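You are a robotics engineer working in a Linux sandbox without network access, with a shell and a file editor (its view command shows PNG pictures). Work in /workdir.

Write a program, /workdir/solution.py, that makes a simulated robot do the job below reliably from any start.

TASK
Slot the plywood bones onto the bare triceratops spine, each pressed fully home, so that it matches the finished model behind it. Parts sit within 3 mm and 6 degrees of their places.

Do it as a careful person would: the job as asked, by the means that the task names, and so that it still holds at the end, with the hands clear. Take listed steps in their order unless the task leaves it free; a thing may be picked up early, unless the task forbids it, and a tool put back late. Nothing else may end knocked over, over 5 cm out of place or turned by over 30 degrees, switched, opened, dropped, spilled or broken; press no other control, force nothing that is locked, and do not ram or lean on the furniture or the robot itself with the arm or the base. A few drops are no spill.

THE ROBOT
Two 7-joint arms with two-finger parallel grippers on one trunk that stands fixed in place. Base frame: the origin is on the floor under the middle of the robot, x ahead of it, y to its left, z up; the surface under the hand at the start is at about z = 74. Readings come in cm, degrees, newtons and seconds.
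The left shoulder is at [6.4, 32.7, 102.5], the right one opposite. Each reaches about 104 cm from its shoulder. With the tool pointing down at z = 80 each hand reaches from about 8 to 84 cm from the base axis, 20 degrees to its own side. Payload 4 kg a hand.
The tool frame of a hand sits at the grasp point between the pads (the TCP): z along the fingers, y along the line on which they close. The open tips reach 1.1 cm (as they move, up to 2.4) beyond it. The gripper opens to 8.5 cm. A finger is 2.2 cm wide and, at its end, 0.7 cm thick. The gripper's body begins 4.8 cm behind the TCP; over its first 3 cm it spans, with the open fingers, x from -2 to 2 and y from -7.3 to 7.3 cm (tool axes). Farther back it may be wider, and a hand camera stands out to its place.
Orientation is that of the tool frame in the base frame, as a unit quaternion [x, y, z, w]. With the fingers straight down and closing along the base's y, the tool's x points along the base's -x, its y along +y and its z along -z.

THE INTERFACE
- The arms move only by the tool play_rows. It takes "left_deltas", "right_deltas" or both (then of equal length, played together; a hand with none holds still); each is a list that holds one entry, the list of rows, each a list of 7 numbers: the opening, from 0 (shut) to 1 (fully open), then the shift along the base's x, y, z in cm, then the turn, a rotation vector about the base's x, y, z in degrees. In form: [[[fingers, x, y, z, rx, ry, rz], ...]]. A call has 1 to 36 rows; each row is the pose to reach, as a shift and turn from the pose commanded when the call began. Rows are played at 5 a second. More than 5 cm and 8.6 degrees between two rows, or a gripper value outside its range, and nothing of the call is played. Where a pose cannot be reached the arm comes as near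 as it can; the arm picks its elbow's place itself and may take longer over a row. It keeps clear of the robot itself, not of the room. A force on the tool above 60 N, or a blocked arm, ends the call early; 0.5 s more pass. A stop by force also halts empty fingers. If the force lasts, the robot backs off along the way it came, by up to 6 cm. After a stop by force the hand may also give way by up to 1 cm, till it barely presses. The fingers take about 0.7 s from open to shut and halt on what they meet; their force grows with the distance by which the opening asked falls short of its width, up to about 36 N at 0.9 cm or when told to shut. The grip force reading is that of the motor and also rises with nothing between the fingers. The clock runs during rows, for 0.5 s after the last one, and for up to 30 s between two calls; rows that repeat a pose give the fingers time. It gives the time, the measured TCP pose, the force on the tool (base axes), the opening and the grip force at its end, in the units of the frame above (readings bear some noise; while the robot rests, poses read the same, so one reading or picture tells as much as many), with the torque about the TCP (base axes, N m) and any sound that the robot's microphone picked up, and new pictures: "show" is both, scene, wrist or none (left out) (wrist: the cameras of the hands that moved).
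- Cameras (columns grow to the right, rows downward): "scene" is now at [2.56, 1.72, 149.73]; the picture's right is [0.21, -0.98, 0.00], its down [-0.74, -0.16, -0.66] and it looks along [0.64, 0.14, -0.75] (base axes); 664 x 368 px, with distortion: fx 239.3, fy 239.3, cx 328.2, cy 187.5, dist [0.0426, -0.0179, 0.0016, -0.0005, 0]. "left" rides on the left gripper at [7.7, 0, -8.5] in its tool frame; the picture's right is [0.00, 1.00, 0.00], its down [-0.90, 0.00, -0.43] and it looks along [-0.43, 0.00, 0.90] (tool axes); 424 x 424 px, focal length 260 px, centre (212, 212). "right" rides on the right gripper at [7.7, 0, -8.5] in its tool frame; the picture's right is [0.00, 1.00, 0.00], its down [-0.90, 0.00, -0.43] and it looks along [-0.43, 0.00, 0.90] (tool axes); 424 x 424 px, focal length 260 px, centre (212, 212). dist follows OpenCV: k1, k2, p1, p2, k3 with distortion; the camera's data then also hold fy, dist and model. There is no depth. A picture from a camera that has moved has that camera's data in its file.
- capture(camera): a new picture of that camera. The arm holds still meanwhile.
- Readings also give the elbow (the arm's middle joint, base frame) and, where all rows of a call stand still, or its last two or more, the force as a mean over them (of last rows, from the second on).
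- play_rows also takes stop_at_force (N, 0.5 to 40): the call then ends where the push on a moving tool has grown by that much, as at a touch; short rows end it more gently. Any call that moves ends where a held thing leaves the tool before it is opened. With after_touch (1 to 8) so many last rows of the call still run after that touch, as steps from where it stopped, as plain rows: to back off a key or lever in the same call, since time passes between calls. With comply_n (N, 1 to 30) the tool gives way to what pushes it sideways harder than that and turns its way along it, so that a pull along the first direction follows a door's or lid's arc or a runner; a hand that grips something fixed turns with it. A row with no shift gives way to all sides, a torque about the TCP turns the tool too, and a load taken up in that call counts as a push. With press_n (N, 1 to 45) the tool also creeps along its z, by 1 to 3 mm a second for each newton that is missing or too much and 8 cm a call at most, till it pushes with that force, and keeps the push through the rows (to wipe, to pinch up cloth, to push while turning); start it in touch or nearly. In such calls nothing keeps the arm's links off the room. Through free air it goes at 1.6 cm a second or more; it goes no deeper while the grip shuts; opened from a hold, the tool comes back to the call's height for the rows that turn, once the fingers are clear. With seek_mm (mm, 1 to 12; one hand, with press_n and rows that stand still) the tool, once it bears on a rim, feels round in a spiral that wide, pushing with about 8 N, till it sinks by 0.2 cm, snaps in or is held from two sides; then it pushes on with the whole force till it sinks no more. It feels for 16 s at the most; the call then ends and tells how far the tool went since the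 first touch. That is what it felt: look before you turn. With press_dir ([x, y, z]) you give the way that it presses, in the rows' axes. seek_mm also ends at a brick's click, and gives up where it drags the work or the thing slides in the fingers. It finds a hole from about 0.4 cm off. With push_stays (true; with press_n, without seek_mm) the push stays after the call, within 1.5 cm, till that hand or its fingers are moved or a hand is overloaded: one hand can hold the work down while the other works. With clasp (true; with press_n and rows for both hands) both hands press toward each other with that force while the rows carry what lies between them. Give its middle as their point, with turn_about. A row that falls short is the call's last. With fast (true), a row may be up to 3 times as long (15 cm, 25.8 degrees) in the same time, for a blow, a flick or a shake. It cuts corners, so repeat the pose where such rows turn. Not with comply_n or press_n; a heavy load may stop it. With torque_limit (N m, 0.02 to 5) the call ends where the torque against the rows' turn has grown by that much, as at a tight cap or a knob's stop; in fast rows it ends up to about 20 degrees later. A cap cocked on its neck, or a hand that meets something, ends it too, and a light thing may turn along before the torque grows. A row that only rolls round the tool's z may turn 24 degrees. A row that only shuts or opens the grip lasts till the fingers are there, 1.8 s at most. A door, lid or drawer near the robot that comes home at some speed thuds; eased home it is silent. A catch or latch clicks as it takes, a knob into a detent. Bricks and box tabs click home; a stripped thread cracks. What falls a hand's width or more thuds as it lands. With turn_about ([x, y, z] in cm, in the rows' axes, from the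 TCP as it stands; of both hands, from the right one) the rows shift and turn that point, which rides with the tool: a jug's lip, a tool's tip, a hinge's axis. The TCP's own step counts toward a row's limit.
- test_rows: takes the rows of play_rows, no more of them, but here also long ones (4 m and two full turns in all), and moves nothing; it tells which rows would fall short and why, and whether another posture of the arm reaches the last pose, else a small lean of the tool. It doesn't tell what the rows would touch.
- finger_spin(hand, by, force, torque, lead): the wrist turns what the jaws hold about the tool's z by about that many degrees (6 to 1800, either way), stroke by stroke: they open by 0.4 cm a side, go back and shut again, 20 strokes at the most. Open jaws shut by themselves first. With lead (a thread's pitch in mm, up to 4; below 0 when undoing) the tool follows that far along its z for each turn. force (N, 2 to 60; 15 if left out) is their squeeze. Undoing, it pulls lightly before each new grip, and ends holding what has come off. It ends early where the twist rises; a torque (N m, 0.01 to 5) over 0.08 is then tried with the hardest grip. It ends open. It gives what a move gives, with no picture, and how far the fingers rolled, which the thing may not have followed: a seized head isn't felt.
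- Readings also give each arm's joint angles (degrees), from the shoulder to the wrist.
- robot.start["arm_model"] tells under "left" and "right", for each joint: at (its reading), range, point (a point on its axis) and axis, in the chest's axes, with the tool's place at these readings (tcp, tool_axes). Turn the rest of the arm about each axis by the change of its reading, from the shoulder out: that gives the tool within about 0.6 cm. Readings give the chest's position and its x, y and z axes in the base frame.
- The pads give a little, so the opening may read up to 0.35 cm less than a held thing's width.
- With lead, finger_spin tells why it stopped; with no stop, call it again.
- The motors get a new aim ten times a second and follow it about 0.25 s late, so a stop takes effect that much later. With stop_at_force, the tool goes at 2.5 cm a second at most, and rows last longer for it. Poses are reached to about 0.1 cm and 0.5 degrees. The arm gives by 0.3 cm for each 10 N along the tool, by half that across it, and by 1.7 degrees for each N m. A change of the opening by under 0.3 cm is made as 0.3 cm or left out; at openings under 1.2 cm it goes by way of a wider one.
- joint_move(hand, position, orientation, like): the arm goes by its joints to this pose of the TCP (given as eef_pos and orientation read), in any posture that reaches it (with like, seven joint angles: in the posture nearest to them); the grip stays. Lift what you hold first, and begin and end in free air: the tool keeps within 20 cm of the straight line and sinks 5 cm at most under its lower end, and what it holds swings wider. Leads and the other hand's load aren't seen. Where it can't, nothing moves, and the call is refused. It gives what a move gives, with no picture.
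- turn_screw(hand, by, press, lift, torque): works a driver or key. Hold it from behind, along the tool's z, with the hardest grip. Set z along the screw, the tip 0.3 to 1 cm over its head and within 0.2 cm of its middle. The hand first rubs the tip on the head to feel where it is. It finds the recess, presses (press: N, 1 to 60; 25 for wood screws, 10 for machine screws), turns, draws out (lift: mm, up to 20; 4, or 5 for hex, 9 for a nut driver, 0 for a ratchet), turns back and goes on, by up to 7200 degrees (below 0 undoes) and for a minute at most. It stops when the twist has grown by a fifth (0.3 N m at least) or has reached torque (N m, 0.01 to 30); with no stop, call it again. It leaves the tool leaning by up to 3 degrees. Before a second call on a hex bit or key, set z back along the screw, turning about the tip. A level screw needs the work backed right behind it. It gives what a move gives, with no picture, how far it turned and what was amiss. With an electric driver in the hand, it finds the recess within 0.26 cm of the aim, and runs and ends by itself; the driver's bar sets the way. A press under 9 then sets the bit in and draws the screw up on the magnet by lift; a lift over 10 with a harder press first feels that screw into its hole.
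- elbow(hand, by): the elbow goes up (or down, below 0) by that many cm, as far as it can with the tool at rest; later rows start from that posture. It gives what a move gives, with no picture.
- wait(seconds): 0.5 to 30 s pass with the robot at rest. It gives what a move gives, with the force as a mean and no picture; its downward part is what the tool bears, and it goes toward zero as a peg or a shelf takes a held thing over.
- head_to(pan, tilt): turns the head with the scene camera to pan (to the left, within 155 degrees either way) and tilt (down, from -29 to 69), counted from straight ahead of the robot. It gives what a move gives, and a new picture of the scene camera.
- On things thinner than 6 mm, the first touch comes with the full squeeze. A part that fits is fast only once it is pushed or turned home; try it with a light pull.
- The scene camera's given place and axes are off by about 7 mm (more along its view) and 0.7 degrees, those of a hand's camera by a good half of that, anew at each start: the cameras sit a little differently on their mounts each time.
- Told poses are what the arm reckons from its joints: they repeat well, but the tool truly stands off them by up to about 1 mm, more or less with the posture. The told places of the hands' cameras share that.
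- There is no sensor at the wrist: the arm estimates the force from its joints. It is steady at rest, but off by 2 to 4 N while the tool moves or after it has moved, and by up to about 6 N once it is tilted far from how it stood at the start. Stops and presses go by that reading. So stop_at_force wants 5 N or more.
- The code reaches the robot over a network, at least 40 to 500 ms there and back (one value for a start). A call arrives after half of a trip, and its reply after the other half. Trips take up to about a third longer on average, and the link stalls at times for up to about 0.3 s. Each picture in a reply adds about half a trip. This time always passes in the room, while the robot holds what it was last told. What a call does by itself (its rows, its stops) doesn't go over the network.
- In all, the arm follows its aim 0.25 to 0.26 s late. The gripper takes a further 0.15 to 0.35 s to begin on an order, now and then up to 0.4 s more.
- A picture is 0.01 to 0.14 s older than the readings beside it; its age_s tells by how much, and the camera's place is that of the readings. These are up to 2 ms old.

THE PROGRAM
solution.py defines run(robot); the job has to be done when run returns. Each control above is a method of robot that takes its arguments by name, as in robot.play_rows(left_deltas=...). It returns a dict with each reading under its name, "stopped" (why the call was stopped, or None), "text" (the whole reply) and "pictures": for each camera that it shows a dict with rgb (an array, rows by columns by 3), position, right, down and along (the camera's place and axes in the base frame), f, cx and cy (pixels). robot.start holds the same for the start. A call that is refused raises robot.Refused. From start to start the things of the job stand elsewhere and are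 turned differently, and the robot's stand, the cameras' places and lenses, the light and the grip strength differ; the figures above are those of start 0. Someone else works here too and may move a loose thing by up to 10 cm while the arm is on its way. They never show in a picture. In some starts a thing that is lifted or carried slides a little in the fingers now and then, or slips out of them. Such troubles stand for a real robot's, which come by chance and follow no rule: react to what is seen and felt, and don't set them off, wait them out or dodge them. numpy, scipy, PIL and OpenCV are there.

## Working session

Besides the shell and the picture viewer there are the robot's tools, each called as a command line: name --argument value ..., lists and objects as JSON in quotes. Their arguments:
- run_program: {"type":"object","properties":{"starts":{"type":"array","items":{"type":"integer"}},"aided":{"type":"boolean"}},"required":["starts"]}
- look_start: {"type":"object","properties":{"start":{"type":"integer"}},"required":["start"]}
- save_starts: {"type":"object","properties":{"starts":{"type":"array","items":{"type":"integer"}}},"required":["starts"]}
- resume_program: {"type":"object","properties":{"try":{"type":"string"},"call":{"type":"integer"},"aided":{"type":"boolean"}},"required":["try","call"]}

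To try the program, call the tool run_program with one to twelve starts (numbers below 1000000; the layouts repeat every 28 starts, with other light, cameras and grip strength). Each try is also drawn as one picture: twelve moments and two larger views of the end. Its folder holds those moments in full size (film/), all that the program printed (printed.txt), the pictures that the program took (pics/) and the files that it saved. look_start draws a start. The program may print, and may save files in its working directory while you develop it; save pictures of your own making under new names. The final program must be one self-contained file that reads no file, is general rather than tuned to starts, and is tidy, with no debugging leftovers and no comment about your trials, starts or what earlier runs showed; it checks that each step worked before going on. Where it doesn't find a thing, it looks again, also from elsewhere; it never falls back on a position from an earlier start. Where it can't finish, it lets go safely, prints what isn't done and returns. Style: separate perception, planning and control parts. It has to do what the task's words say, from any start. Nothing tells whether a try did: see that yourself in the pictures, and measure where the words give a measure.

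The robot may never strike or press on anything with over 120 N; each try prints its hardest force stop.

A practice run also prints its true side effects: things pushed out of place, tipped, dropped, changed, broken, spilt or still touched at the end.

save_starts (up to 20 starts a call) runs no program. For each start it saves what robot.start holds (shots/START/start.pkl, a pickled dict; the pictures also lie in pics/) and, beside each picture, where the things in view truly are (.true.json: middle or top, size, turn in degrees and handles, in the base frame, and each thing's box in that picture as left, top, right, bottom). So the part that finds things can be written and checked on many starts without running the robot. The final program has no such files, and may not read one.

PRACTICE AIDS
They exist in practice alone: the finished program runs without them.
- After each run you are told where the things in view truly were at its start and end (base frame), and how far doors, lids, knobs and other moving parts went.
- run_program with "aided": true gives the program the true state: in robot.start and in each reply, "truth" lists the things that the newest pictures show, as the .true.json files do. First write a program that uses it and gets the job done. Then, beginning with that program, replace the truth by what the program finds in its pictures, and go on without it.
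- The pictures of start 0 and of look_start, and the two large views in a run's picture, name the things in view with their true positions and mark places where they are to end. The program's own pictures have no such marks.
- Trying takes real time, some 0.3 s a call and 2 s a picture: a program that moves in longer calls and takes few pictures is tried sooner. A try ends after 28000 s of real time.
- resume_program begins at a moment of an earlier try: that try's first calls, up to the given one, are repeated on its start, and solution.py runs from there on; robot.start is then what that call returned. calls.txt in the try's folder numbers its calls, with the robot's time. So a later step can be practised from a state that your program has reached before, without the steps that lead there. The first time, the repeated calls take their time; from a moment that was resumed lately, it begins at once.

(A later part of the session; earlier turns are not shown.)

```bash
cd /workdir && cat src/40_planning.py; cat dev/debug.py dev/d2.py
```

```text
# ======================================================================================
# Planning: postures, paths, viewpoints and grasps
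# ======================================================================================

POINTING_DOWN = np.diag([1.0, -1.0, -1.0])
CEILING = TABLE_HEIGHT + 17.5
PICK_GAP, RELEASE_GAP = 2.0, 1.5
LOW_HOVER = JOINT_OVERLAP + 0.5
PARK_POSTURE = (-33, 5, 0, 100, 0, 75, 0)
ARM_CLEARANCE = 2.0
MOST_SLIDE = 4.2
AWKWARD, IMPOSSIBLE = 3.2, 30


def tool_axes(yaw, lean=(0, 0, 0)):
    return turn(lean) @ turn(UP * yaw) @ POINTING_DOWN


def leaning_axes(angles, yaw_step):
    """(angle, axes) of the tool at all yaws, pointing down or leaning by these angles to any side."""
    leans = [np.zeros(3)] + [angle * turn(UP * side)[0] for angle in angles for side in range(0, 360, 30)]
    return [(np.linalg.norm(lean), tool_axes(yaw, lean)) for yaw in range(0, 360, yaw_step) for lean in leans]


def yaw_and_lean(tool):
    along = tool[:3, 2]
    axis = np.cross(-UP, along)
    lean = unit(axis) * np.degrees(np.arctan2(np.linalg.norm(axis), -along[2]))
    return bearing(turn(-lean) @ tool[:3, 0]), lean


def signed_angle(a, b, axis):
    return np.degrees(np.arctan2(np.cross(a, b) @ axis, a @ b))


class ArmModel:
    """An arm with its elbow up, for judging which tool poses suit it."""

    def __init__(self, start, hand):
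        model = start["arm_model"][hand]
        points = np.array(model["point"] + [model["tcp"]], float)
        self.upper, self.fore, self.hand = np.linalg.norm(np.diff(points[[1, 3, 5, 7]], axis=0), axis=1)
        self.shoulder = np.array(start["chest position"]) + (*points[0, :2], points[1, 2])
        self.reach = self.upper + self.fore - 0.6
        outward = np.copysign(PARK_POSTURE[0], self.shoulder[1])
        self.park = pose(self.shoulder + turn(UP * outward) @ (35, 0, 2.5), tool_axes(outward))

    def wrist(self, tool):
        return tool[:3, 3] - self.hand * tool[:3, 2]

    def stretch(self, tool):
        return np.linalg.norm(self.wrist(tool) - self.shoulder)

    def heading(self, point):
        return bearing(point - self.shoulder)

    def elbow(self, tool):
        line = self.wrist(tool) - self.shoulder
        span = min(np.linalg.norm(line), self.reach)
        along, line = (span ** 2 + self.upper ** 2 - self.fore ** 2) / (2 * span), unit(line)
        return self.shoulder + along * line + np.sqrt(max(self.upper ** 2 - along ** 2, 0)) * unit(UP - line[2] * line)

    def wrist_angles(self, tool):
        """The forearm's twist, the wrist's bend and the hand's roll."""
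        wrist = self.wrist(tool)
        forearm = unit(wrist - self.elbow(tool))
        hinge = unit(np.cross(forearm, tool[:3, 2]))
        return (signed_angle(unit(np.cross(UP, wrist - self.shoulder)), hinge, forearm),
                signed_angle(forearm, tool[:3, 2], hinge), signed_angle(-hinge, tool[:3, 1], tool[:3, 2]))

    def strain(self, tool):
        """0 for an easy pose, more toward the arm's limits, and infinite beyond them."""
        stretch = self.stretch(tool)
        if not 31 < stretch <= self.reach or np.linalg.norm(self.wrist(tool)[:2]) < 29:
            return np.inf
        twist, bend, roll = np.abs(self.wrist_angles(tool))
        if twist > 100 or not 12 < bend < 112 or roll > 152:
            return np.inf
        excess = [(stretch - self.reach + 4) / 4, (38 - stretch) / 7, (twist - 60) / 40, (30 - bend) / 18,
                  (bend - 100) / 12, (roll - 95) / 57]
        return float(np.sum(np.maximum(excess, 0) ** 2))

    def eased(self, tool, pivot, slack=0.0):
        """The pose, leaned about a pivot as little as brings it within reach."""
        axis = unit(np.cross(self.wrist(tool) - pivot, self.shoulder - self.wrist(tool)))
        for angle in np.arange(0, 45, 0.5):
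            leaned = turned_about(tool, axis * angle, pivot)
            if self.stretch(leaned) <= self.reach - slack:
                break
        return leaned

    def spheres(self, tool):
        """The arm and hand as centres and radii."""
        elbow, wrist = self.elbow(tool), self.wrist(tool)
        hand = transform(tool, [(0, 0, -24), (0, 0, -17), (5, 0, -15), (0, 0, -9), (7.5, 0, -10), (0, 3.5, -5),
                                (0, -3.5, -5), (0, 0, 0)])
        centres = np.vstack([np.linspace(self.shoulder, elbow, 7), np.linspace(elbow, wrist, 6), hand])
        return centres, np.r_[[6.5] * 7, [5.5] * 6, 5, 5, 5, 6, 3.5, 3.5, 3.5, 4]


def sphere_gap(first, second):
    distances = np.linalg.norm(first[0][:, None] - second[0], axis=2)
    return (distances - first[1][:, None] - second[1]).min()


def cloud(bodies):
    return np.vstack([transform(body.pose, body.plate.cloud) for body in bodies] + [np.zeros((0, 3))])


def line_path(model, start, goal, pivot):
    """Closely spaced poses from start to goal, turning the way that the wrist can.

    pivot is a point of the tool; the tool leans about it where the arm would not reach.
    """
    (yaw, lean), (last_yaw, last_lean) = yaw_and_lean(start), yaw_and_lean(goal)
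    first, last = transform(start, pivot), transform(goal, pivot)
    slack = min(model.reach - max(model.stretch(start), model.stretch(goal)), 1.0)
    spacing, options = np.clip(np.linalg.norm(last - first) / 12, 0.25, 0.74), []
    for swing in wrapped(last_yaw - yaw) * np.ones(2) - (0, np.copysign(360, wrapped(last_yaw - yaw))):
        count = int(max(np.linalg.norm(last - first) / spacing, np.hypot(swing, np.linalg.norm(last_lean - lean)) / 1.8)) + 1
        path = []
        for share in np.arange(1, count + 1) / count:
            point = first + share * (last - first)
            axes = tool_axes(yaw + share * swing, lean + share * (last_lean - lean))
            path.append(model.eased(pose(point - axes @ pivot, axes), point, min(slack, 1.0) - 0.01))
        rolls = np.unwrap([model.wrist_angles(tool)[2] for tool in [start] + path[::-5][::-1]], period=360)
        options.append((np.abs(rolls).max(), path))
        if options[0][0] < 165:
            break
    return min(options, key=by_first)[1]


def thinned(start, path, stride):
    """As few of the poses as leave no step longer than the stride or wider than a row allows."""
    kept = [start]
    for tool, following in zip(path, path[1:] + [None]):
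        if following is None or np.any(np.array(separation(kept[-1], following)) > (stride, 7.5)):
            kept.append(tool)
    return kept[1:]


def load_points(world, arm):
    """The corners of what a hand holds, in the tool's frame; the fingertips if it is empty."""
    return np.vstack([UP * tip_reach(PLY)] + [transform(piece.link.pose, piece.plate.points) for piece in world.on(arm)])


def raised(world, arm, tool, ceiling=CEILING):
    """The pose straight above this one at which the hand and its load clear everything."""
    load = load_points(world, arm)
    lowest = min(arm.shape.lowest(tool), transform(tool, load)[:, 2].min())
    tool = shifted(tool, UP * max(ceiling - lowest, 0))
    return arm.model.eased(tool, transform(tool, far_end(load)))


def far_end(load):
    return load[load[:, 2] > load[:, 2].max() - 1].mean(0)


def route(world, arm, start, goal):
    """Paths up from the start, across, and down to the goal or to the ceiling over it."""
    pivot, shape = far_end(load_points(world, arm)), arm.shape
    tall = cloud(world.model.fixed if world.model.found else [])
    for ceiling in CEILING + np.array([0, 5, 10]):
        stops = [start, raised(world, arm, start, ceiling), raised(world, arm, goal, ceiling), raised(world, arm, goal)]
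        legs = [line_path(arm.model, a, b, pivot) for a, b in zip(stops, stops[1:]) if max(separation(a, b)) > 0.02]
        if all(shape.clearance(tool, tall) > 2 for tool in sum(legs, [])[::3]):
            break
    return legs


def descent(world, arm, goal):
    """Paths to the point over a goal at the tool's present height, and straight down from there."""
    pivot = far_end(load_points(world, arm))
    above = shifted(goal, UP * (transform(arm.aim, pivot) - transform(goal, pivot))[2])
    above = arm.model.eased(above, transform(above, pivot))
    return [line_path(arm.model, a, b, pivot) for a, b in ((arm.aim, above), (above, goal))]


def arm_gap(model, legs, spheres):
    """How near an arm comes to the other's spheres along these paths."""
    return min([sphere_gap(model.spheres(tool), spheres) for tool in sum(legs, [])[::-2]], default=np.inf)


def vantage(world, arm, target, distances, preference, obstacles=()):
    """The best viewpoint that an arm can get to and away from, or None.

    obstacles are the other arm's spheres as it stands, and as it is going to stand.
    """
    things = cloud([body for body in world.bodies() if body not in world.on(arm)])
    model, shape = arm.model, arm.shape
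    free = (tool for tool in viewpoints(model, target, distances, preference, arm.aim)
            if shape.lowest(tool) >= CEILING and shape.clearance(tool, things) > 2.5
            and all(arm_gap(model, [[tool]], spheres) > ARM_CLEARANCE + 1.5 for spheres in obstacles))
    for tool in itertools.islice(free, 25):
        there_and_back = route(world, arm, arm.aim, tool) + route(world, arm, tool, model.park)
        if all(arm_gap(model, there_and_back, spheres) > ARM_CLEARANCE for spheres in obstacles[:1]):
            return tool
    return None


def viewpoints(model, target, distances, preference, near):
    """Tool poses whose camera looks at the target, the best and nearest first.

    preference(direction, tool) rates a direction of view; less is better.
    """
    rated = []
    for lean, axes in leaning_axes((12, 24, 34, 44), 15):
        direction = axes @ CAMERA_AXES[:, 2]
        for rank, distance in enumerate(distances):
            tool = pose(target - distance * direction - axes @ CAMERA_PLACE, axes)
            cost = preference(direction, tool)
            if cost < np.inf:
                way = np.linalg.norm(tool[:3, 3] - near[:3, 3]) / 150 + np.linalg.norm(axes - near[:3, :3]) / 8
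                rated.append((cost + model.strain(tool) + 0.3 * rank + lean / 200 + way, tool))
    return [tool for cost, tool in sorted(rated, key=by_first) if cost < np.inf]


def facing(normal, elevation):
    """Prefers views of a face with that normal from about that many degrees above."""
    def preference(direction, _):
        squareness, steepness = abs(unit(direction[:2]) @ normal[:2]), np.degrees(np.arcsin(-direction[2]))
        if squareness < 0.55 or abs(steepness - elevation) > 16:
            return np.inf
        return 5 * (1 - min(squareness, 0.92)) ** 2 + ((steepness - elevation) / 16) ** 2
    return preference


def anywhere(direction, _):
    """Prefers flat views, from any side."""
    return 3 * direction[2] ** 2


def along(wanted):
    """Prefers views in about that direction."""
    def preference(direction, _):
        return np.inf if direction @ wanted < 0.9 else 40 * (1 - direction @ wanted)
    return preference


def from_above(model, roll):
    """Prefers steep views with the hand rolled by that much."""
    def preference(direction, tool):
        return np.inf if direction[2] > -0.7 else ((model.wrist_angles(tool)[2] - roll) / 25) ** 2
    return preference


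def pad_area(plate, tool):
    """How much of the plate lies between the pads, with the tool's pose given in the plate's frame."""
    local = transform(inverse(tool), plate.dots)
    beyond = local[:, 2] - tip_reach(PLY)
    return np.sum((np.abs(local[:, 0]) < 1.1) & (beyond < 0) & (beyond > -3.8)) * DOT_SPACING ** 2


def pinch(tip, tilt, camera_side):
    """The tool's pose, in a plate's frame, with the fingertips at that point of its faces."""
    axes = turn((0, tilt, 0)) @ tool_axes(90 - 90 * camera_side)
    return pose(np.asarray(tip) - tip_reach(PLY) * axes[:, 2], axes)


@functools.cache
def face_grasps(kind, tilt, camera_side):
    """Ways to pinch a piece from above, as (weakness, tool in the piece's frame); the firmest first."""
    plate, grasps = SHAPES[kind], []
    if kind in CARRIERS:
        x, z = SLOT_ENDS[kind]
        for aside, above in itertools.product(np.arange(1.5, 3.7, 0.25), np.arange(-1.6, 1.0, 0.35)):
            tool = pinch((x - np.sign(x) * aside, 0, z + above), tilt, camera_side)
            grasps.append((pad_area(plate, tool), 0.3 * (aside - 1.5), tool))
    else:
        forward = turn((0, tilt, 0)) @ -UP
        for depth in (1.8, 1.3, 0.8) if kind == "frill" else (0.9, 0.7, 0.5, 0.3):
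            tool = pinch(UP * (plate.high[2] - 0.8) + depth * forward, tilt, camera_side)
            grasps.append((pad_area(plate, tool), 0, tool))
    ample = 5.0 if kind in CARRIERS else 2.5
    rated = [(lever + 3 * max(1 - area / ample, 0) ** 2 - area / 100, tool) for area, lever, tool in grasps if area > 1.2]
    return sorted(rated, key=by_first)


def surroundings(bodies, frame):
    """Bodies as seen from a frame, in a form that can be a key."""
    return tuple((body.plate, tuple(np.round(inverse(frame) @ body.pose, 2).ravel())) for body in bodies)


@functools.lru_cache(64)
def surrounding_cloud(around):
    return np.vstack([transform(np.reshape(frame, (4, 4)), plate.cloud) for plate, frame in around])


@functools.cache
def fitting_grasp(kind, tilt, camera_side, at_start, at_seat):
    """The firmest grasp that leaves the fingers room in both surroundings, or None."""
    for weakness, tool in face_grasps(kind, tilt, camera_side):
        if (hand_shape(RELEASE_GAP).clearance(tool, surrounding_cloud(at_seat)) > 0.22
                and hand_shape(PICK_GAP).clearance(tool, surrounding_cloud(at_start)) > 0.3):
            return weakness, tool
    return None


class Transfer:
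    """A way to take a piece to its seat: which arm, and the tool in the piece's frame."""

    def __init__(self, piece, arm, grasp, seat, cost):
        self.piece, self.arm, self.grasp, self.seat, self.cost = piece, arm, grasp, seat, cost


def work_strain(model, tool, rise):
    """The strain of working at a pose and straight above it."""
    strain = model.strain(tool)
    return max(strain, model.strain(shifted(tool, UP * rise))) if strain < np.inf else strain


def has_room(world, tool, board, margin=0.8, held=None):
    """Whether a hand at work on one board keeps clear of what stands on the others or lies about."""
    others = cloud([body for each in world.boards + [world.table] if each is not board
                    for body in world.group(each) if body is not held])
    return hand_shape(PICK_GAP).clearance(tool, others) > margin


def plan_transfer(world, arms, piece, seat):
    """The easiest way to take a piece from where it stands to its seat, or None."""
    start, spine, best = piece.pose, world.spine.link.pose, None
    at_start = surroundings([body for body in world.group(piece.carrier) if body is not piece], start)
    ends = [(end, surroundings(world.group(world.spine), spine @ end)) for end in equivalents(piece.kind, seat)]
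    for tilt, side in itertools.product(sorted(range(-45, 46, 5), key=abs), (1, -1)):
< truncated lines 325-327 >
...iece.kind, tilt, side, at_start, at_seat)
            for arm in arms if fitting else ():
                weakness, grasp = fitting
                pick, place = start @ grasp, spine @ end @ grasp
                cost = (leaning + weakness + work_strain(arm.model, pick, HOLDER_DEPTH + 0.4)
                        + work_strain(arm.model, place, LOW_HOVER))
                if (cost < (best.cost if best else np.inf)
                        and has_room(world, pick, piece.carrier) and has_room(world, place, world.spine)):
                    best = Transfer(piece, arm, grasp, end, cost)
    return best


def stock(world, kind):
    return [piece for piece in world.pieces if piece.kind == kind and piece.carrier in world.holders]


def plan_step(world, arms, kind, seat):
    """The easiest transfer of any piece of that kind from a holder, or None."""
    plans = [plan_transfer(world, arms, piece, seat) for piece in stock(world, kind)]
    return min(filter(None, plans), key=lambda plan: plan.cost, default=None)


def outlook(world, arms, steps, chosen=None):
    """What the steps (or the chosen ones among them) would cost, done one after another."""
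    before = [(piece, piece.carrier, piece.link.pose) for piece in world.pieces]
    costs = {}
    for index, (kind, seat) in enumerate(steps):
        plan = None
        if chosen is None or index in chosen:
            plan = plan_step(world, arms, kind, seat)
            costs[index] = plan.cost if plan else IMPOSSIBLE
        (plan.piece if plan else stock(world, kind)[0]).put(world.spine, plan.seat if plan else seat)
    for piece, carrier, frame in before:
        piece.put(carrier, frame)
    return costs


def slide_goals(world, board):
    """Poses near a board's own place to which it can be slid without touching another."""
    others = cKDTree(cloud([body for each in world.boards if each is not board for body in each.fixed[:2]])[:, :2])
    footprint = transform(board.fixed[0].chain[1].pose, board.fixed[0].plate.cloud)
    for direction, angle in itertools.product(range(90, 271, 30), (0, -20, 20)):
        goal = shifted(board.origin @ pose(yaw=angle), MOST_SLIDE * turn(UP * direction)[:, 0])
        points = transform(goal, footprint)
        if others.query(points[:, :2])[0].min() > 3 and world.inside_table(points).min() > 3:
            yield goal


def handles(world, board):
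    """Tool poses, in a board's frame, that pinch something by which it can be slid."""
    for tilt, side in itertools.product((0, -10, 10, -20, 20, -30, 30), (1, -1)):
        if board is world.spine:
            yield from (pinch((x, 0, z), tilt, side) for x, z in ((0, 10.4), (-2.8, 10.5), (-12.8, 8.6), (11.3, 8.2)))
        else:
            yield from (piece.link.pose @ tool for piece in world.on(board) for _, tool in face_grasps(piece.kind, tilt, side)[:1])


def plan_handle(world, arms, board, goal):
    """The arm and handle with which to slide a board to that pose, or None."""
    options = [(work_strain(arm.model, board.link.pose @ handle, 2) + work_strain(arm.model, goal @ handle, 2)
                + np.linalg.norm(handle[:2, 3]) / 6 + 6 * (1 + handle[2, 2]), arm, handle)
               for handle in handles(world, board) for arm in arms]
    own = transform(inverse(board.link.pose), cloud(world.group(board)))
    for cost, arm, handle in sorted(options, key=by_first):
        if (cost < np.inf and hand_shape(PICK_GAP).clearance(handle, own) > 0.35
                and all(has_room(world, place @ handle, board) for place in (board.link.pose, goal))):
            return arm, handle
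    return None


def plan_slide(world, arms, steps):
    """Where a step is out of easy reach: (board, goal, arm, handle) of a slide that helps, or None."""
    costs = outlook(world, arms, steps)
    hard = [index for index, cost in costs.items() if cost > AWKWARD]
    if not hard:
        return None

    def cost_with(board, goal, chosen=None):
        was, board.link.pose = board.link.pose, goal
        total = sum(outlook(world, arms, steps, chosen).values())
        board.link.pose = was
        return total + separation(board.origin, goal)[1] / 40

    kinds = {steps[index][0] for index in hard}
    boards = [world.spine] + [board for board in world.holders if any(piece.kind in kinds for piece in world.on(board))]
    slides = sorted(((board, goal) for board in boards for goal in slide_goals(world, board)),
                    key=lambda slide: cost_with(*slide, hard))
    for total, board, goal in sorted(((cost_with(*slide), *slide) for slide in slides[:5]), key=by_first):
        handle = total < sum(costs.values()) - 2 and plan_handle(world, arms, board, goal)
        if handle:
            return board, goal, *handle
    return None


# ---------------------------------------------------------------- development logging
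import pickle as _pickle, time as _time, traceback as _tb
np.set_printoptions(suppress=True, linewidth=220, precision=2)
_LOG = []
_STATE = {"depth": 0, "truth": {}, "n": 0, "job": None}


def _say(*a):
    line = "  " * _STATE["depth"] + " ".join(str(x) for x in a)
    if _STATE.get("replay"):
        print(line, flush=True)
    else:
        with open("trace.txt", "a") as f:
            f.write(line + "\n")


def _name(x):
    for k in ("hand", "kind", "name"):
        if isinstance(getattr(x, k, None), str):
            return getattr(x, k)
    if isinstance(x, np.ndarray) and x.shape == (4, 4):
        return str(x[:3, 3].round(1))
    return x if isinstance(x, (str, int, float, bool, type(None))) else ""


def _wrap(owner, name, after=None):
    get = owner.__getitem__ if isinstance(owner, dict) else lambda n: getattr(owner, n)
    try:
        f = get(name)
    except (KeyError, AttributeError):
        return

    def g(*a, **k):
        _say(">", name, *[_name(x) for x in a])
        _STATE["depth"] += 1
        t = _time.process_time()
        try:
            r = f(*a, **k)
            if after:
                after(r, *a)
            if isinstance(r, (bool, np.bool_)) or _time.process_time() - t > 3:
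                _say("=", _name(r), f"cpu {_time.process_time() - t:.1f}")
            return r
        except Trouble as e:
            _say("TROUBLE", e)
            raise
        except Exception:
            _say("CRASH", _tb.format_exc()[-900:])
            raise
        finally:
            _STATE["depth"] -= 1
    if isinstance(owner, dict):
        owner[name] = g
    else:
        setattr(owner, name, g)


_call = Rig.call


def _logged_call(self, name, **k):
    try:
        r = _call(self, name, **k)
    except Trouble as e:
        _LOG.append((name, k, "refused " + str(e)))
        _say("REFUSED", name, e)
        raise
    _LOG.append((name, k, r))
    _STATE["n"] += 1
    for t in r.get("truth") or []:
        _STATE["truth"].setdefault(t["name"], []).append(t)
    _STATE["now"] = r.get("truth") or _STATE.get("now")
    heard = [l for l in r["text"].split("\n") if "heard" in l]
    if name in ("play_rows", "joint_move", "wait", "elbow"):
        hands = [h for h in HANDS if h + "_deltas" in k or k.get("hand") == h]
        for h in hands:
            n = len(k.get(h + "_deltas", [[]])[0])
            _say(f"#{_STATE['n']} t{r['t']:.0f} {h[0]} {n}r" + name * (n == 0), np.array(r[h + "_eef_pos"]), "F", np.array(r[h + "_contact_force"]), "gap", r[h + "_finger_gap"],
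                 np.round(r[h + "_joint angles"]).astype(int).tolist(), "STOP " + str(r["stopped"]) if r["stopped"] else "", *heard)
    else:
        _say(f"#{_STATE['n']} {name}", k if name != "test_rows" else r["text"], *heard)
    return r


Rig.call = _logged_call
_best_fit = best_fit


def best_fit(scenes, freedom, guesses, rate, reaches=WIDE_STEPS):
    ratings = []

    def rated(found):
        ratings.append(rate(found))
        return ratings[-1]
    r = _best_fit(scenes, freedom, guesses, rated, reaches)
    _say("fit", np.round(ratings, 2), "slack", *[deviation(np.eye(4), v.slack.pose) for v, _ in scenes if v.slack in freedom])
    _STATE["scenes"] = scenes
    if _STATE.get("hook"):
        _STATE["hook"](scenes, ratings)
    return r


def _board(b):
    p = b.link.pose
    c = transform(p, (-0.575, 0, 0)) if b.name in ("spine", "finished model") else p[:3, 3]
    true = [t for t in _STATE.get("now") or [] if t["name"].endswith(b.name)]
    extra = ("ERR", c[:2] - true[0]["centre"][:2], round(wrapped(bearing(p[:, 0]) - true[0]["yaw"]), 1)) if true else ()
    _say(b.name, c, round(bearing(p[:, 0]), 1), *extra)


def _after_gauge(r, world, piece, own, other):
    _board(world.spine)
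    job = _STATE["job"]
    _say("grip", deviation(_STATE["grip"], piece.link.pose), "mounted", *[deviation(b.seat, b.link.pose)[3:].round(1) for b in world.on(world.spine)[:2]])
    _say("piece off seat", deviation(job.home(piece) @ piece.link.pose @ pose(slot_end(piece.kind)), piece.pose @ pose(slot_end(piece.kind))))


def _after_pick(r, job, step):
    piece = step.piece
    if piece.carrier in job.arms:
        grasp = inverse(piece.link.pose)
        _STATE["grip"] = piece.link.pose.copy()
        _say("holds", piece.kind, piece.carrier.hand, "tilt", round(np.degrees(np.arccos(-grasp[2, 2]))), "tool in piece", grasp[:3, 3], "pad", round(pad_area(piece.plate, grasp), 1))


def _true(piece):
    true = [t for t in _STATE.get("now") or [] if t["name"].endswith(piece.kind)]
    if not true:
        return "no truth"
    t = min(true, key=lambda t: np.linalg.norm(piece.middle - t["centre"]))
    return f"ERR {piece.middle - t['centre']} tilt {np.degrees(np.arccos(piece.pose[2, 2])):.0f}/{t.get('tilt')}"


def _grasp(g):
    return f"{'face' if g.width == PLY else 'edge'} w{g.width:.1f} wk{g.weakness:.1f} at {g.tool[:3, 3]} fwd {g.tool[:3, 2]}"


def _after_held(r, world, piece, views, by_faces):
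    _say("in hand", deviation(_STATE["grip"], piece.link.pose), _true(piece))
    _STATE["grip"] = piece.link.pose.copy()


_G = globals()
_view_init, _locate_stray, _plan_pickup, _CASES = View.__init__, locate_stray, plan_pickup, []


def _keeping_init(self, picture, mount):
    _view_init(self, picture, mount)
    self._picture, self._truth = picture, _STATE.get("now")


def _case(what, w, piece, **more):
    true = {}
    _CASES.append(dict(what=what, n=_STATE["n"], boards={b.name: b.link.pose.copy() for b in w.boards}, table=w.table_top, index=w.pieces.index(piece),
                       pieces=[(p.kind, getattr(p.carrier, "name", None) or p.carrier.hand, p.link.pose.copy(), p.seat) for p in w.pieces], **more))
    _pickle.dump(_CASES, open(_STATE.get("folder", ".") + "/cases.pkl", "wb"))


def locate_stray(world, piece, clues, lost_at, usual):
    r = _locate_stray(world, piece, clues, lost_at, usual)
    _case("stray", world, piece, lost_at=lost_at, usual=usual, rating=r,
          views=[dict(picture=c.view._picture, mount=c.view.chain[1].pose, mask=c.view.mask, truth=c.view._truth) for c in clues])
    return r


def plan_pickup(world, arms, piece, seat, failed):
    _case("pickup", world, piece, seat=seat, failed=list(failed))
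    return _plan_pickup(world, arms, piece, seat, failed)


View.__init__ = _keeping_init
_wrap(_G, "locate", lambda r, w, b, *a: _board(b))
_wrap(_G, "survey", lambda r, w, *v: [_board(b) for b in w.boards])
_wrap(_G, "calibrate", lambda r, w, m, s: (_say("mount", deviation(np.eye(4), m.pose)), [_board(b) for b in {b for _, b in s}]))
_wrap(_G, "rib_evidence", lambda r, *a: _say({"".join(x[0] for x in k): round(v) for k, v in r.items()}))
_wrap(_G, "gauge", _after_gauge)
_wrap(_G, "gauge_seated", lambda r, w, p, v: _say("seated", deviation(p.seat, p.link.pose)))
_wrap(Job, "take", _after_pick)
_wrap(Job, "pick_up", _after_pick)
_wrap(Job, "hand_over", lambda r, job, piece, *a: _STATE.update(grip=piece.link.pose.copy()))
_wrap(_G, "gauge_held", _after_held)
_wrap(_G, "locate_stray", lambda r, w, p, *a: _say(f"stray {r:.2f}", p.middle, "normal", p.pose[:3, 1], _true(p)))
_wrap(_G, "plan_pickup", lambda r, *a: r and _say(r.arm.hand, f"cost {r.cost:.1f}", _grasp(r.grasp), "dir", r.tool[:3, 2], "in", r.entry, "out", r.leave))
_relay_plan = Relay.plan


def _logged_plan(self, arm, held, *a, **k):
    r = _relay_plan(self, arm, held, *a, **k)
    if not a:
        _say(f"relay {r[0]:.1f}", r[1] and _grasp(r[1]), *[(r[2] @ g.tool)[:3, 2] for g in (held, r[1]) if r[1]])
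    return r


Relay.plan = _logged_plan
for _n in [n for n in vars(Job) if not n.startswith("_") and n not in ("take", "pick_up", "hand_over", "measure", "run", "partner", "home", "look", "travel",
                                                                    "park", "can_seat", "carrier_of", "look_at", "persist", "press")]:
    _wrap(Job, _n)
_wrap(Arm, "press")
for _n in ("plan_drag", "plan_push"):
    _wrap(_G, _n, lambda r, *a: _say(*((r.arm.hand, f"cost {r.cost:.1f}", "tip", transform(r.tool, UP * 2.44), "dir", r.tool[:3, 2], "in", r.entry, "by", r.leave) if r else ["none"])))
_wrap(_G, "plan_slide", lambda r, *a: r and _say(r[0].name, r[1][:3, 3] - r[0].link.pose[:3, 3], deviation(r[0].link.pose, r[1])[5], r[2].hand, r[3][:3, 3]))


def print(*a, _print=print, **k):
    if not _STATE.get("replay"):
        _say("PRINT", *a)
    _print(*a, **k)


def run(robot):
    job = _STATE["job"] = Job(robot)
    _STATE["now"] = robot.start.get("truth")
    try:
        job.run()
    except Exception:
        _say(_tb.format_exc()); print(_tb.format_exc()[-300:])
    finally:
        print("done", sum(s.done for s in job.steps), "CPU", round(_time.process_time()), "calls", _STATE["n"], "t", job.rig.reading["t"])
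        if not _STATE.get("replay"):
            _pickle.dump((robot.start, _LOG), open("log.pkl", "wb"))
# practice only: lets pieces go on the way, to practise getting them back
DROP_CHANCE = 0.3
_play, _take = Arm.play, Job.take


def _dropping_take(self, step):
    if "rng" not in _STATE:
        _STATE["rng"] = np.random.default_rng(int(self.rig.reading["t"] * 1000))
    rng = _STATE["rng"]
    _STATE["fuse"] = None
    _take(self, step)
    if rng.random() < DROP_CHANCE:
        _STATE["fuse"] = int(rng.choice([rng.integers(1, 9), rng.integers(1, 30)]))


def _dropping_play(self, poses, **options):
    if self.width and _STATE.get("fuse") is not None:
        if _STATE["fuse"] < len(poses[:30]) and not options:
            cut, _STATE["fuse"] = _STATE["fuse"], None
            poses = (poses + poses[-1:] * 3)[:cut + 3]
            rows = [np.r_[0.2 * (i >= cut), t[:3, 3] - self.aim[:3, 3], turn_vector(t[:3, :3] @ self.aim[:3, :3].T)].tolist() for i, t in enumerate(poses)]
            _say("DROP")
            self.rig.call("play_rows", **{self.hand + "_deltas": [rows + rows[-1:] * 2]})
            self.aim = self.link.pose = self.tool
            return _play(self, [self.aim] * 3)
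        _STATE["fuse"] = max(_STATE["fuse"] - len(poses), 0)
    return _play(self, poses, **options)


Job.take, Arm.play = _dropping_take, _dropping_play
```

```bash
cd /workdir && ls runs/ 2>/dev/null | tail -5; ls; R=$(ls -d runs/*013* 2>/dev/null); echo $R; ls $R | head -20
```

```text
013_start82
013_start83
013_start84
013_start85
013_start90
cases
dev
pics
runs
shots
solution.py
src
src_ctx4
src_ctx5
src_ctx6
start0
v
runs/013_start75 runs/013_start76 runs/013_start77 runs/013_start78 runs/013_start79 runs/013_start80 runs/013_start81 runs/013_start82 runs/013_start83 runs/013_start84 runs/013_start85 runs/013_start90
runs/013_start75:
calls.txt
cases.pkl
film
film.png
log.pkl
pics
printed.txt
solution.py
trace.txt

runs/013_start76:
calls.txt
cases.pkl
film
film.png
log.pkl
pics
printed.txt
solution.py
```

```bash
cd /workdir && grep -n "PRINT\|CRASH\|DROP\|heard" runs/013_start80/trace.txt | cut -c1-220 | head -60
```

```text
153:    DROP
158:PRINT hip bone: the piece slipped out of the left hand
255:      #85 t244 r 2r [63.06 -5.26 89.55] F [-1.3 -1.5 14. ] gap 0.59 [23, 52, -8, 53, 7, 75, 23]  heard: snap
314:      #107 t294 l 2r [54.13  1.37 88.98] F [-1.7  0.7 19.1] gap 0.59 [13, 50, -42, 70, 33, 71, 72]  heard: snap
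347:    DROP
348:    #118 t320 r 14r [ 58.82 -26.38 100.07] F [0.5 0.3 0.4] gap 1.67 [6, 33, -2, 70, 1, 77, 22]  heard: thud
352:PRINT hind leg: the piece slipped out of the right hand
468:      #165 t469 l 2r [62.18 -9.12 87.67] F [-0.6  1.3 13. ] gap 0.59 [32, 49, -8, 68, 8, 44, -4]  heard: snap
527:      #187 t523 r 2r [66.89 -3.87 85.38] F [-2.9 -1.8 13.8] gap 0.59 [27, 61, 7, 42, -7, 78, -60]  heard: snap
560:    DROP
561:    #198 t552 r 27r [50.09  0.03 99.57] F [ 0.7 -1.4 -0.6] gap 1.67 [38, 35, 2, 66, -1, 79, -73]  heard: thud, thud
565:PRINT foreleg: the piece slipped out of the right hand
767:PRINT foreleg: it is lost
819:      #289 t806 r 2r [54.87  5.35 84.91] F [-3.7 -2.9 19.7] gap 0.59 [37, 52, -2, 62, 1, 66, -76]  heard: snap
877:      #310 t855 l 2r [60.76 -3.78 89.64] F [ 0.4 -0.5 13.2] gap 0.59 [25, 59, -30, 44, 25, 82, 83]  heard: snap
934:      #330 t898 l 2r [58.56 -2.06 89.64] F [-1.8 -0.6 17.1] gap 0.59 [22, 55, -31, 53, 26, 78, 80]  heard: snap
992:      #351 t940 l 2r [56.36 -0.32 89.55] F [-1.   0.  22.8] gap 0.59 [19, 51, -33, 63, 26, 73, 79]  heard: snap
1025:    DROP
1026:    #362 t965 l 8r [53.9  17.97 97.39] F [ 1.3 -1.4 -1.4] gap 1.67 [5, 31, -20, 80, 10, 71, 32]  heard: thud
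1030:PRINT frill: the piece slipped out of the left hand
1129:      #402 t1081 r 2r [51.58  3.73 89.09] F [-4.5 -4.6 14.9] gap 0.59 [31, 46, -16, 68, 12, 68, 6]  heard: snap
1341:PRINT foreleg: it is lost
1548:PRINT foreleg: it is lost
1559:PRINT Not done: a foreleg is not on the spine.
1560:PRINT done 9 CPU 273 calls 553 t 1512.9
```

```bash
cd /workdir && grep -n "PRINT\|CRASH\|DROP\|STOP" runs/013_start85/trace.txt | cut -c1-200 | head -70
```

```text
178:    DROP
183:PRINT shoulder bone: the piece slipped out of the left hand
514:    DROP
519:PRINT foreleg: the piece slipped out of the right hand
649:    DROP
654:PRINT middle rib: the piece slipped out of the left hand
693:    #247 t732 l 28r [36.39 43.28 78.6 ] F [-0.3 -0.1  1.4] gap 0.0 [-20, 35, 10, 120, -24, 39, -19] STOP stopped in row 6 (left hand): the held thing left the tool; the commanded pose is now the m
696:PRINT middle rib: the piece slipped out of the left hand
730:    #263 t791 l 28r [35.08 43.23 77.23] F [0.  1.1 4.1] gap 1.39 [-17, 37, 8, 119, -13, 38, 0] STOP stopped in row 4 (left hand): the held thing left the tool; the commanded pose is now the measur
733:PRINT middle rib: the piece slipped out of the left hand
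773:PRINT middle rib: it could not be picked up
805:    #296 t911 l 2r [33.48 44.91 77.2 ] F [-1.1  0.8  5.3] gap 0.89 [-30, 36, 1, 122, -13, 35, -15] STOP stopped in row 2 (left hand): the force on the tool passed its limit at 60 N (the readings a
810:PRINT middle rib: it could not be picked up
844:    #314 t974 l 28r [35.49 43.15 77.16] F [-0.6  0.7  8.3] gap 0.0 [-34, 34, -3, 128, -28, 25, -42] STOP stopped in row 4 (left hand): the held thing left the tool; the commanded pose is now the m
847:PRINT middle rib: the piece slipped out of the left hand
880:    #329 t1031 l 2r [34.01 41.81 76.57] F [ 1.6 -1.7  6.9] gap 0.0 [-20, 37, 3, 123, -11, 34, -9] STOP stopped in row 1 (left hand): the held thing left the tool; the commanded pose is now the mea
885:PRINT middle rib: it could not be picked up
1173:PRINT done 10 CPU 184 calls 452 t 1386.2
```

```bash
cd /workdir && sed -n 540,580p runs/013_start80/trace.txt | cut -c1-200; cat runs/013_start80/printed.txt | tail -20
```

```text
      =  cpu 1.0
  = None cpu 5.2
> advance  foreleg
  > take  foreleg
    > sight  right leg holder [ 50.9 -35.1  82.7]
      #192 t534 r 17r [ 50.94 -35.18  94.73] F [-0.1 -0.1 -1.1] gap 8.53 [-14, 26, -16, 94, 8, 62, 62] 
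      #193 capture {'camera': 'right'}
      > locate  leg holder  
        fit [0.78] slack [ 0.    0.   -0.   -0.   -0.01 -0.  ]
        leg holder [ 55.29 -31.45  74.  ] -114.0 ERR [0.09 0.25] 0.0
        = True cpu 0.4
      =  cpu 0.4
    > pinch  right [ 51.  -35.1  82.7]
      #194 t536 r 2r [ 50.95 -35.17  94.75] F [ 0.  -0.2 -1. ] gap 2.05 [-14, 26, -16, 94, 8, 62, 62] 
      #195 t542 r 21r [ 50.93 -35.19  82.73] F [ 0.9 -0.4  0.4] gap 2.05 [-12, 36, -14, 103, 12, 43, 58] 
      #196 t544 r 2r [ 50.94 -35.19  82.74] F [ 0.9 -0.5  0.7] gap 0.59 [-12, 36, -14, 103, 12, 43, 58] 
      = True cpu 0.0
    #197 t545 r 5r [ 50.97 -35.16  84.29] F [-0.9 -1.1 -0.9] gap 0.59 [-12, 34, -14, 102, 11, 45, 58] 
    holds foreleg right tilt 0 tool in piece [1.06 0.   8.01] pad 4.1
  > hover  right foreleg
    DROP
    #198 t552 r 27r [50.09  0.03 99.57] F [ 0.7 -1.4 -0.6] gap 1.67 [38, 35, 2, 66, -1, 79, -73]  heard: thud, thud
    #199 t553 r 3r [50.09  0.03 99.57] F [ 0.6 -1.3 -0.4] gap 0.0 [38, 35, 2, 66, -1, 79, -73] 
    TROUBLE the piece slipped out of the right hand
  TROUBLE the piece slipped out of the right hand
PRINT foreleg: the piece slipped out of the right hand
> recover 
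  #200 t555 r 2r [50.09  0.03 99.57] F [ 0.7 -1.3 -0.5] gap 2.0 [38, 35, 2, 66, -1, 79, -73] 
  > get_clear  left
  > get_clear  right
> advance  foreleg
  > search  foreleg
    > observe  foreleg   
      #201 t558 l 15r [ 35.25  51.97 104.98] F [ 1.3 -3.2  1. ] gap 8.53 [-19, 6, 16, 99, -2, 75, 3] 
      #202 t560 r 6r [ 48.78   0.63 108.17] F [-0.9 -1.1 -0.5] gap 8.53 [56, 28, 8, 68, 21, 80, -82] 
      #203 capture {'camera': 'right'}
      > locate  spine  
        fit [0.79] slack [ 0.   -0.   -0.01  0.01 -0.   -0.  ]
        spine [57.9  -1.27 73.99] 142.7 ERR [-0.1   0.23] -0.3
        = True cpu 0.6
    > examine  foreleg   
hip bone: the piece slipped out of the left hand
hind leg: the piece slipped out of the right hand
foreleg: the piece slipped out of the right hand
foreleg: it is lost
frill: the piece slipped out of the left hand
foreleg: it is lost
foreleg: it is lost
Not done: a foreleg is not on the spine.
done 9 CPU 273 calls 553 t 1512.9
```

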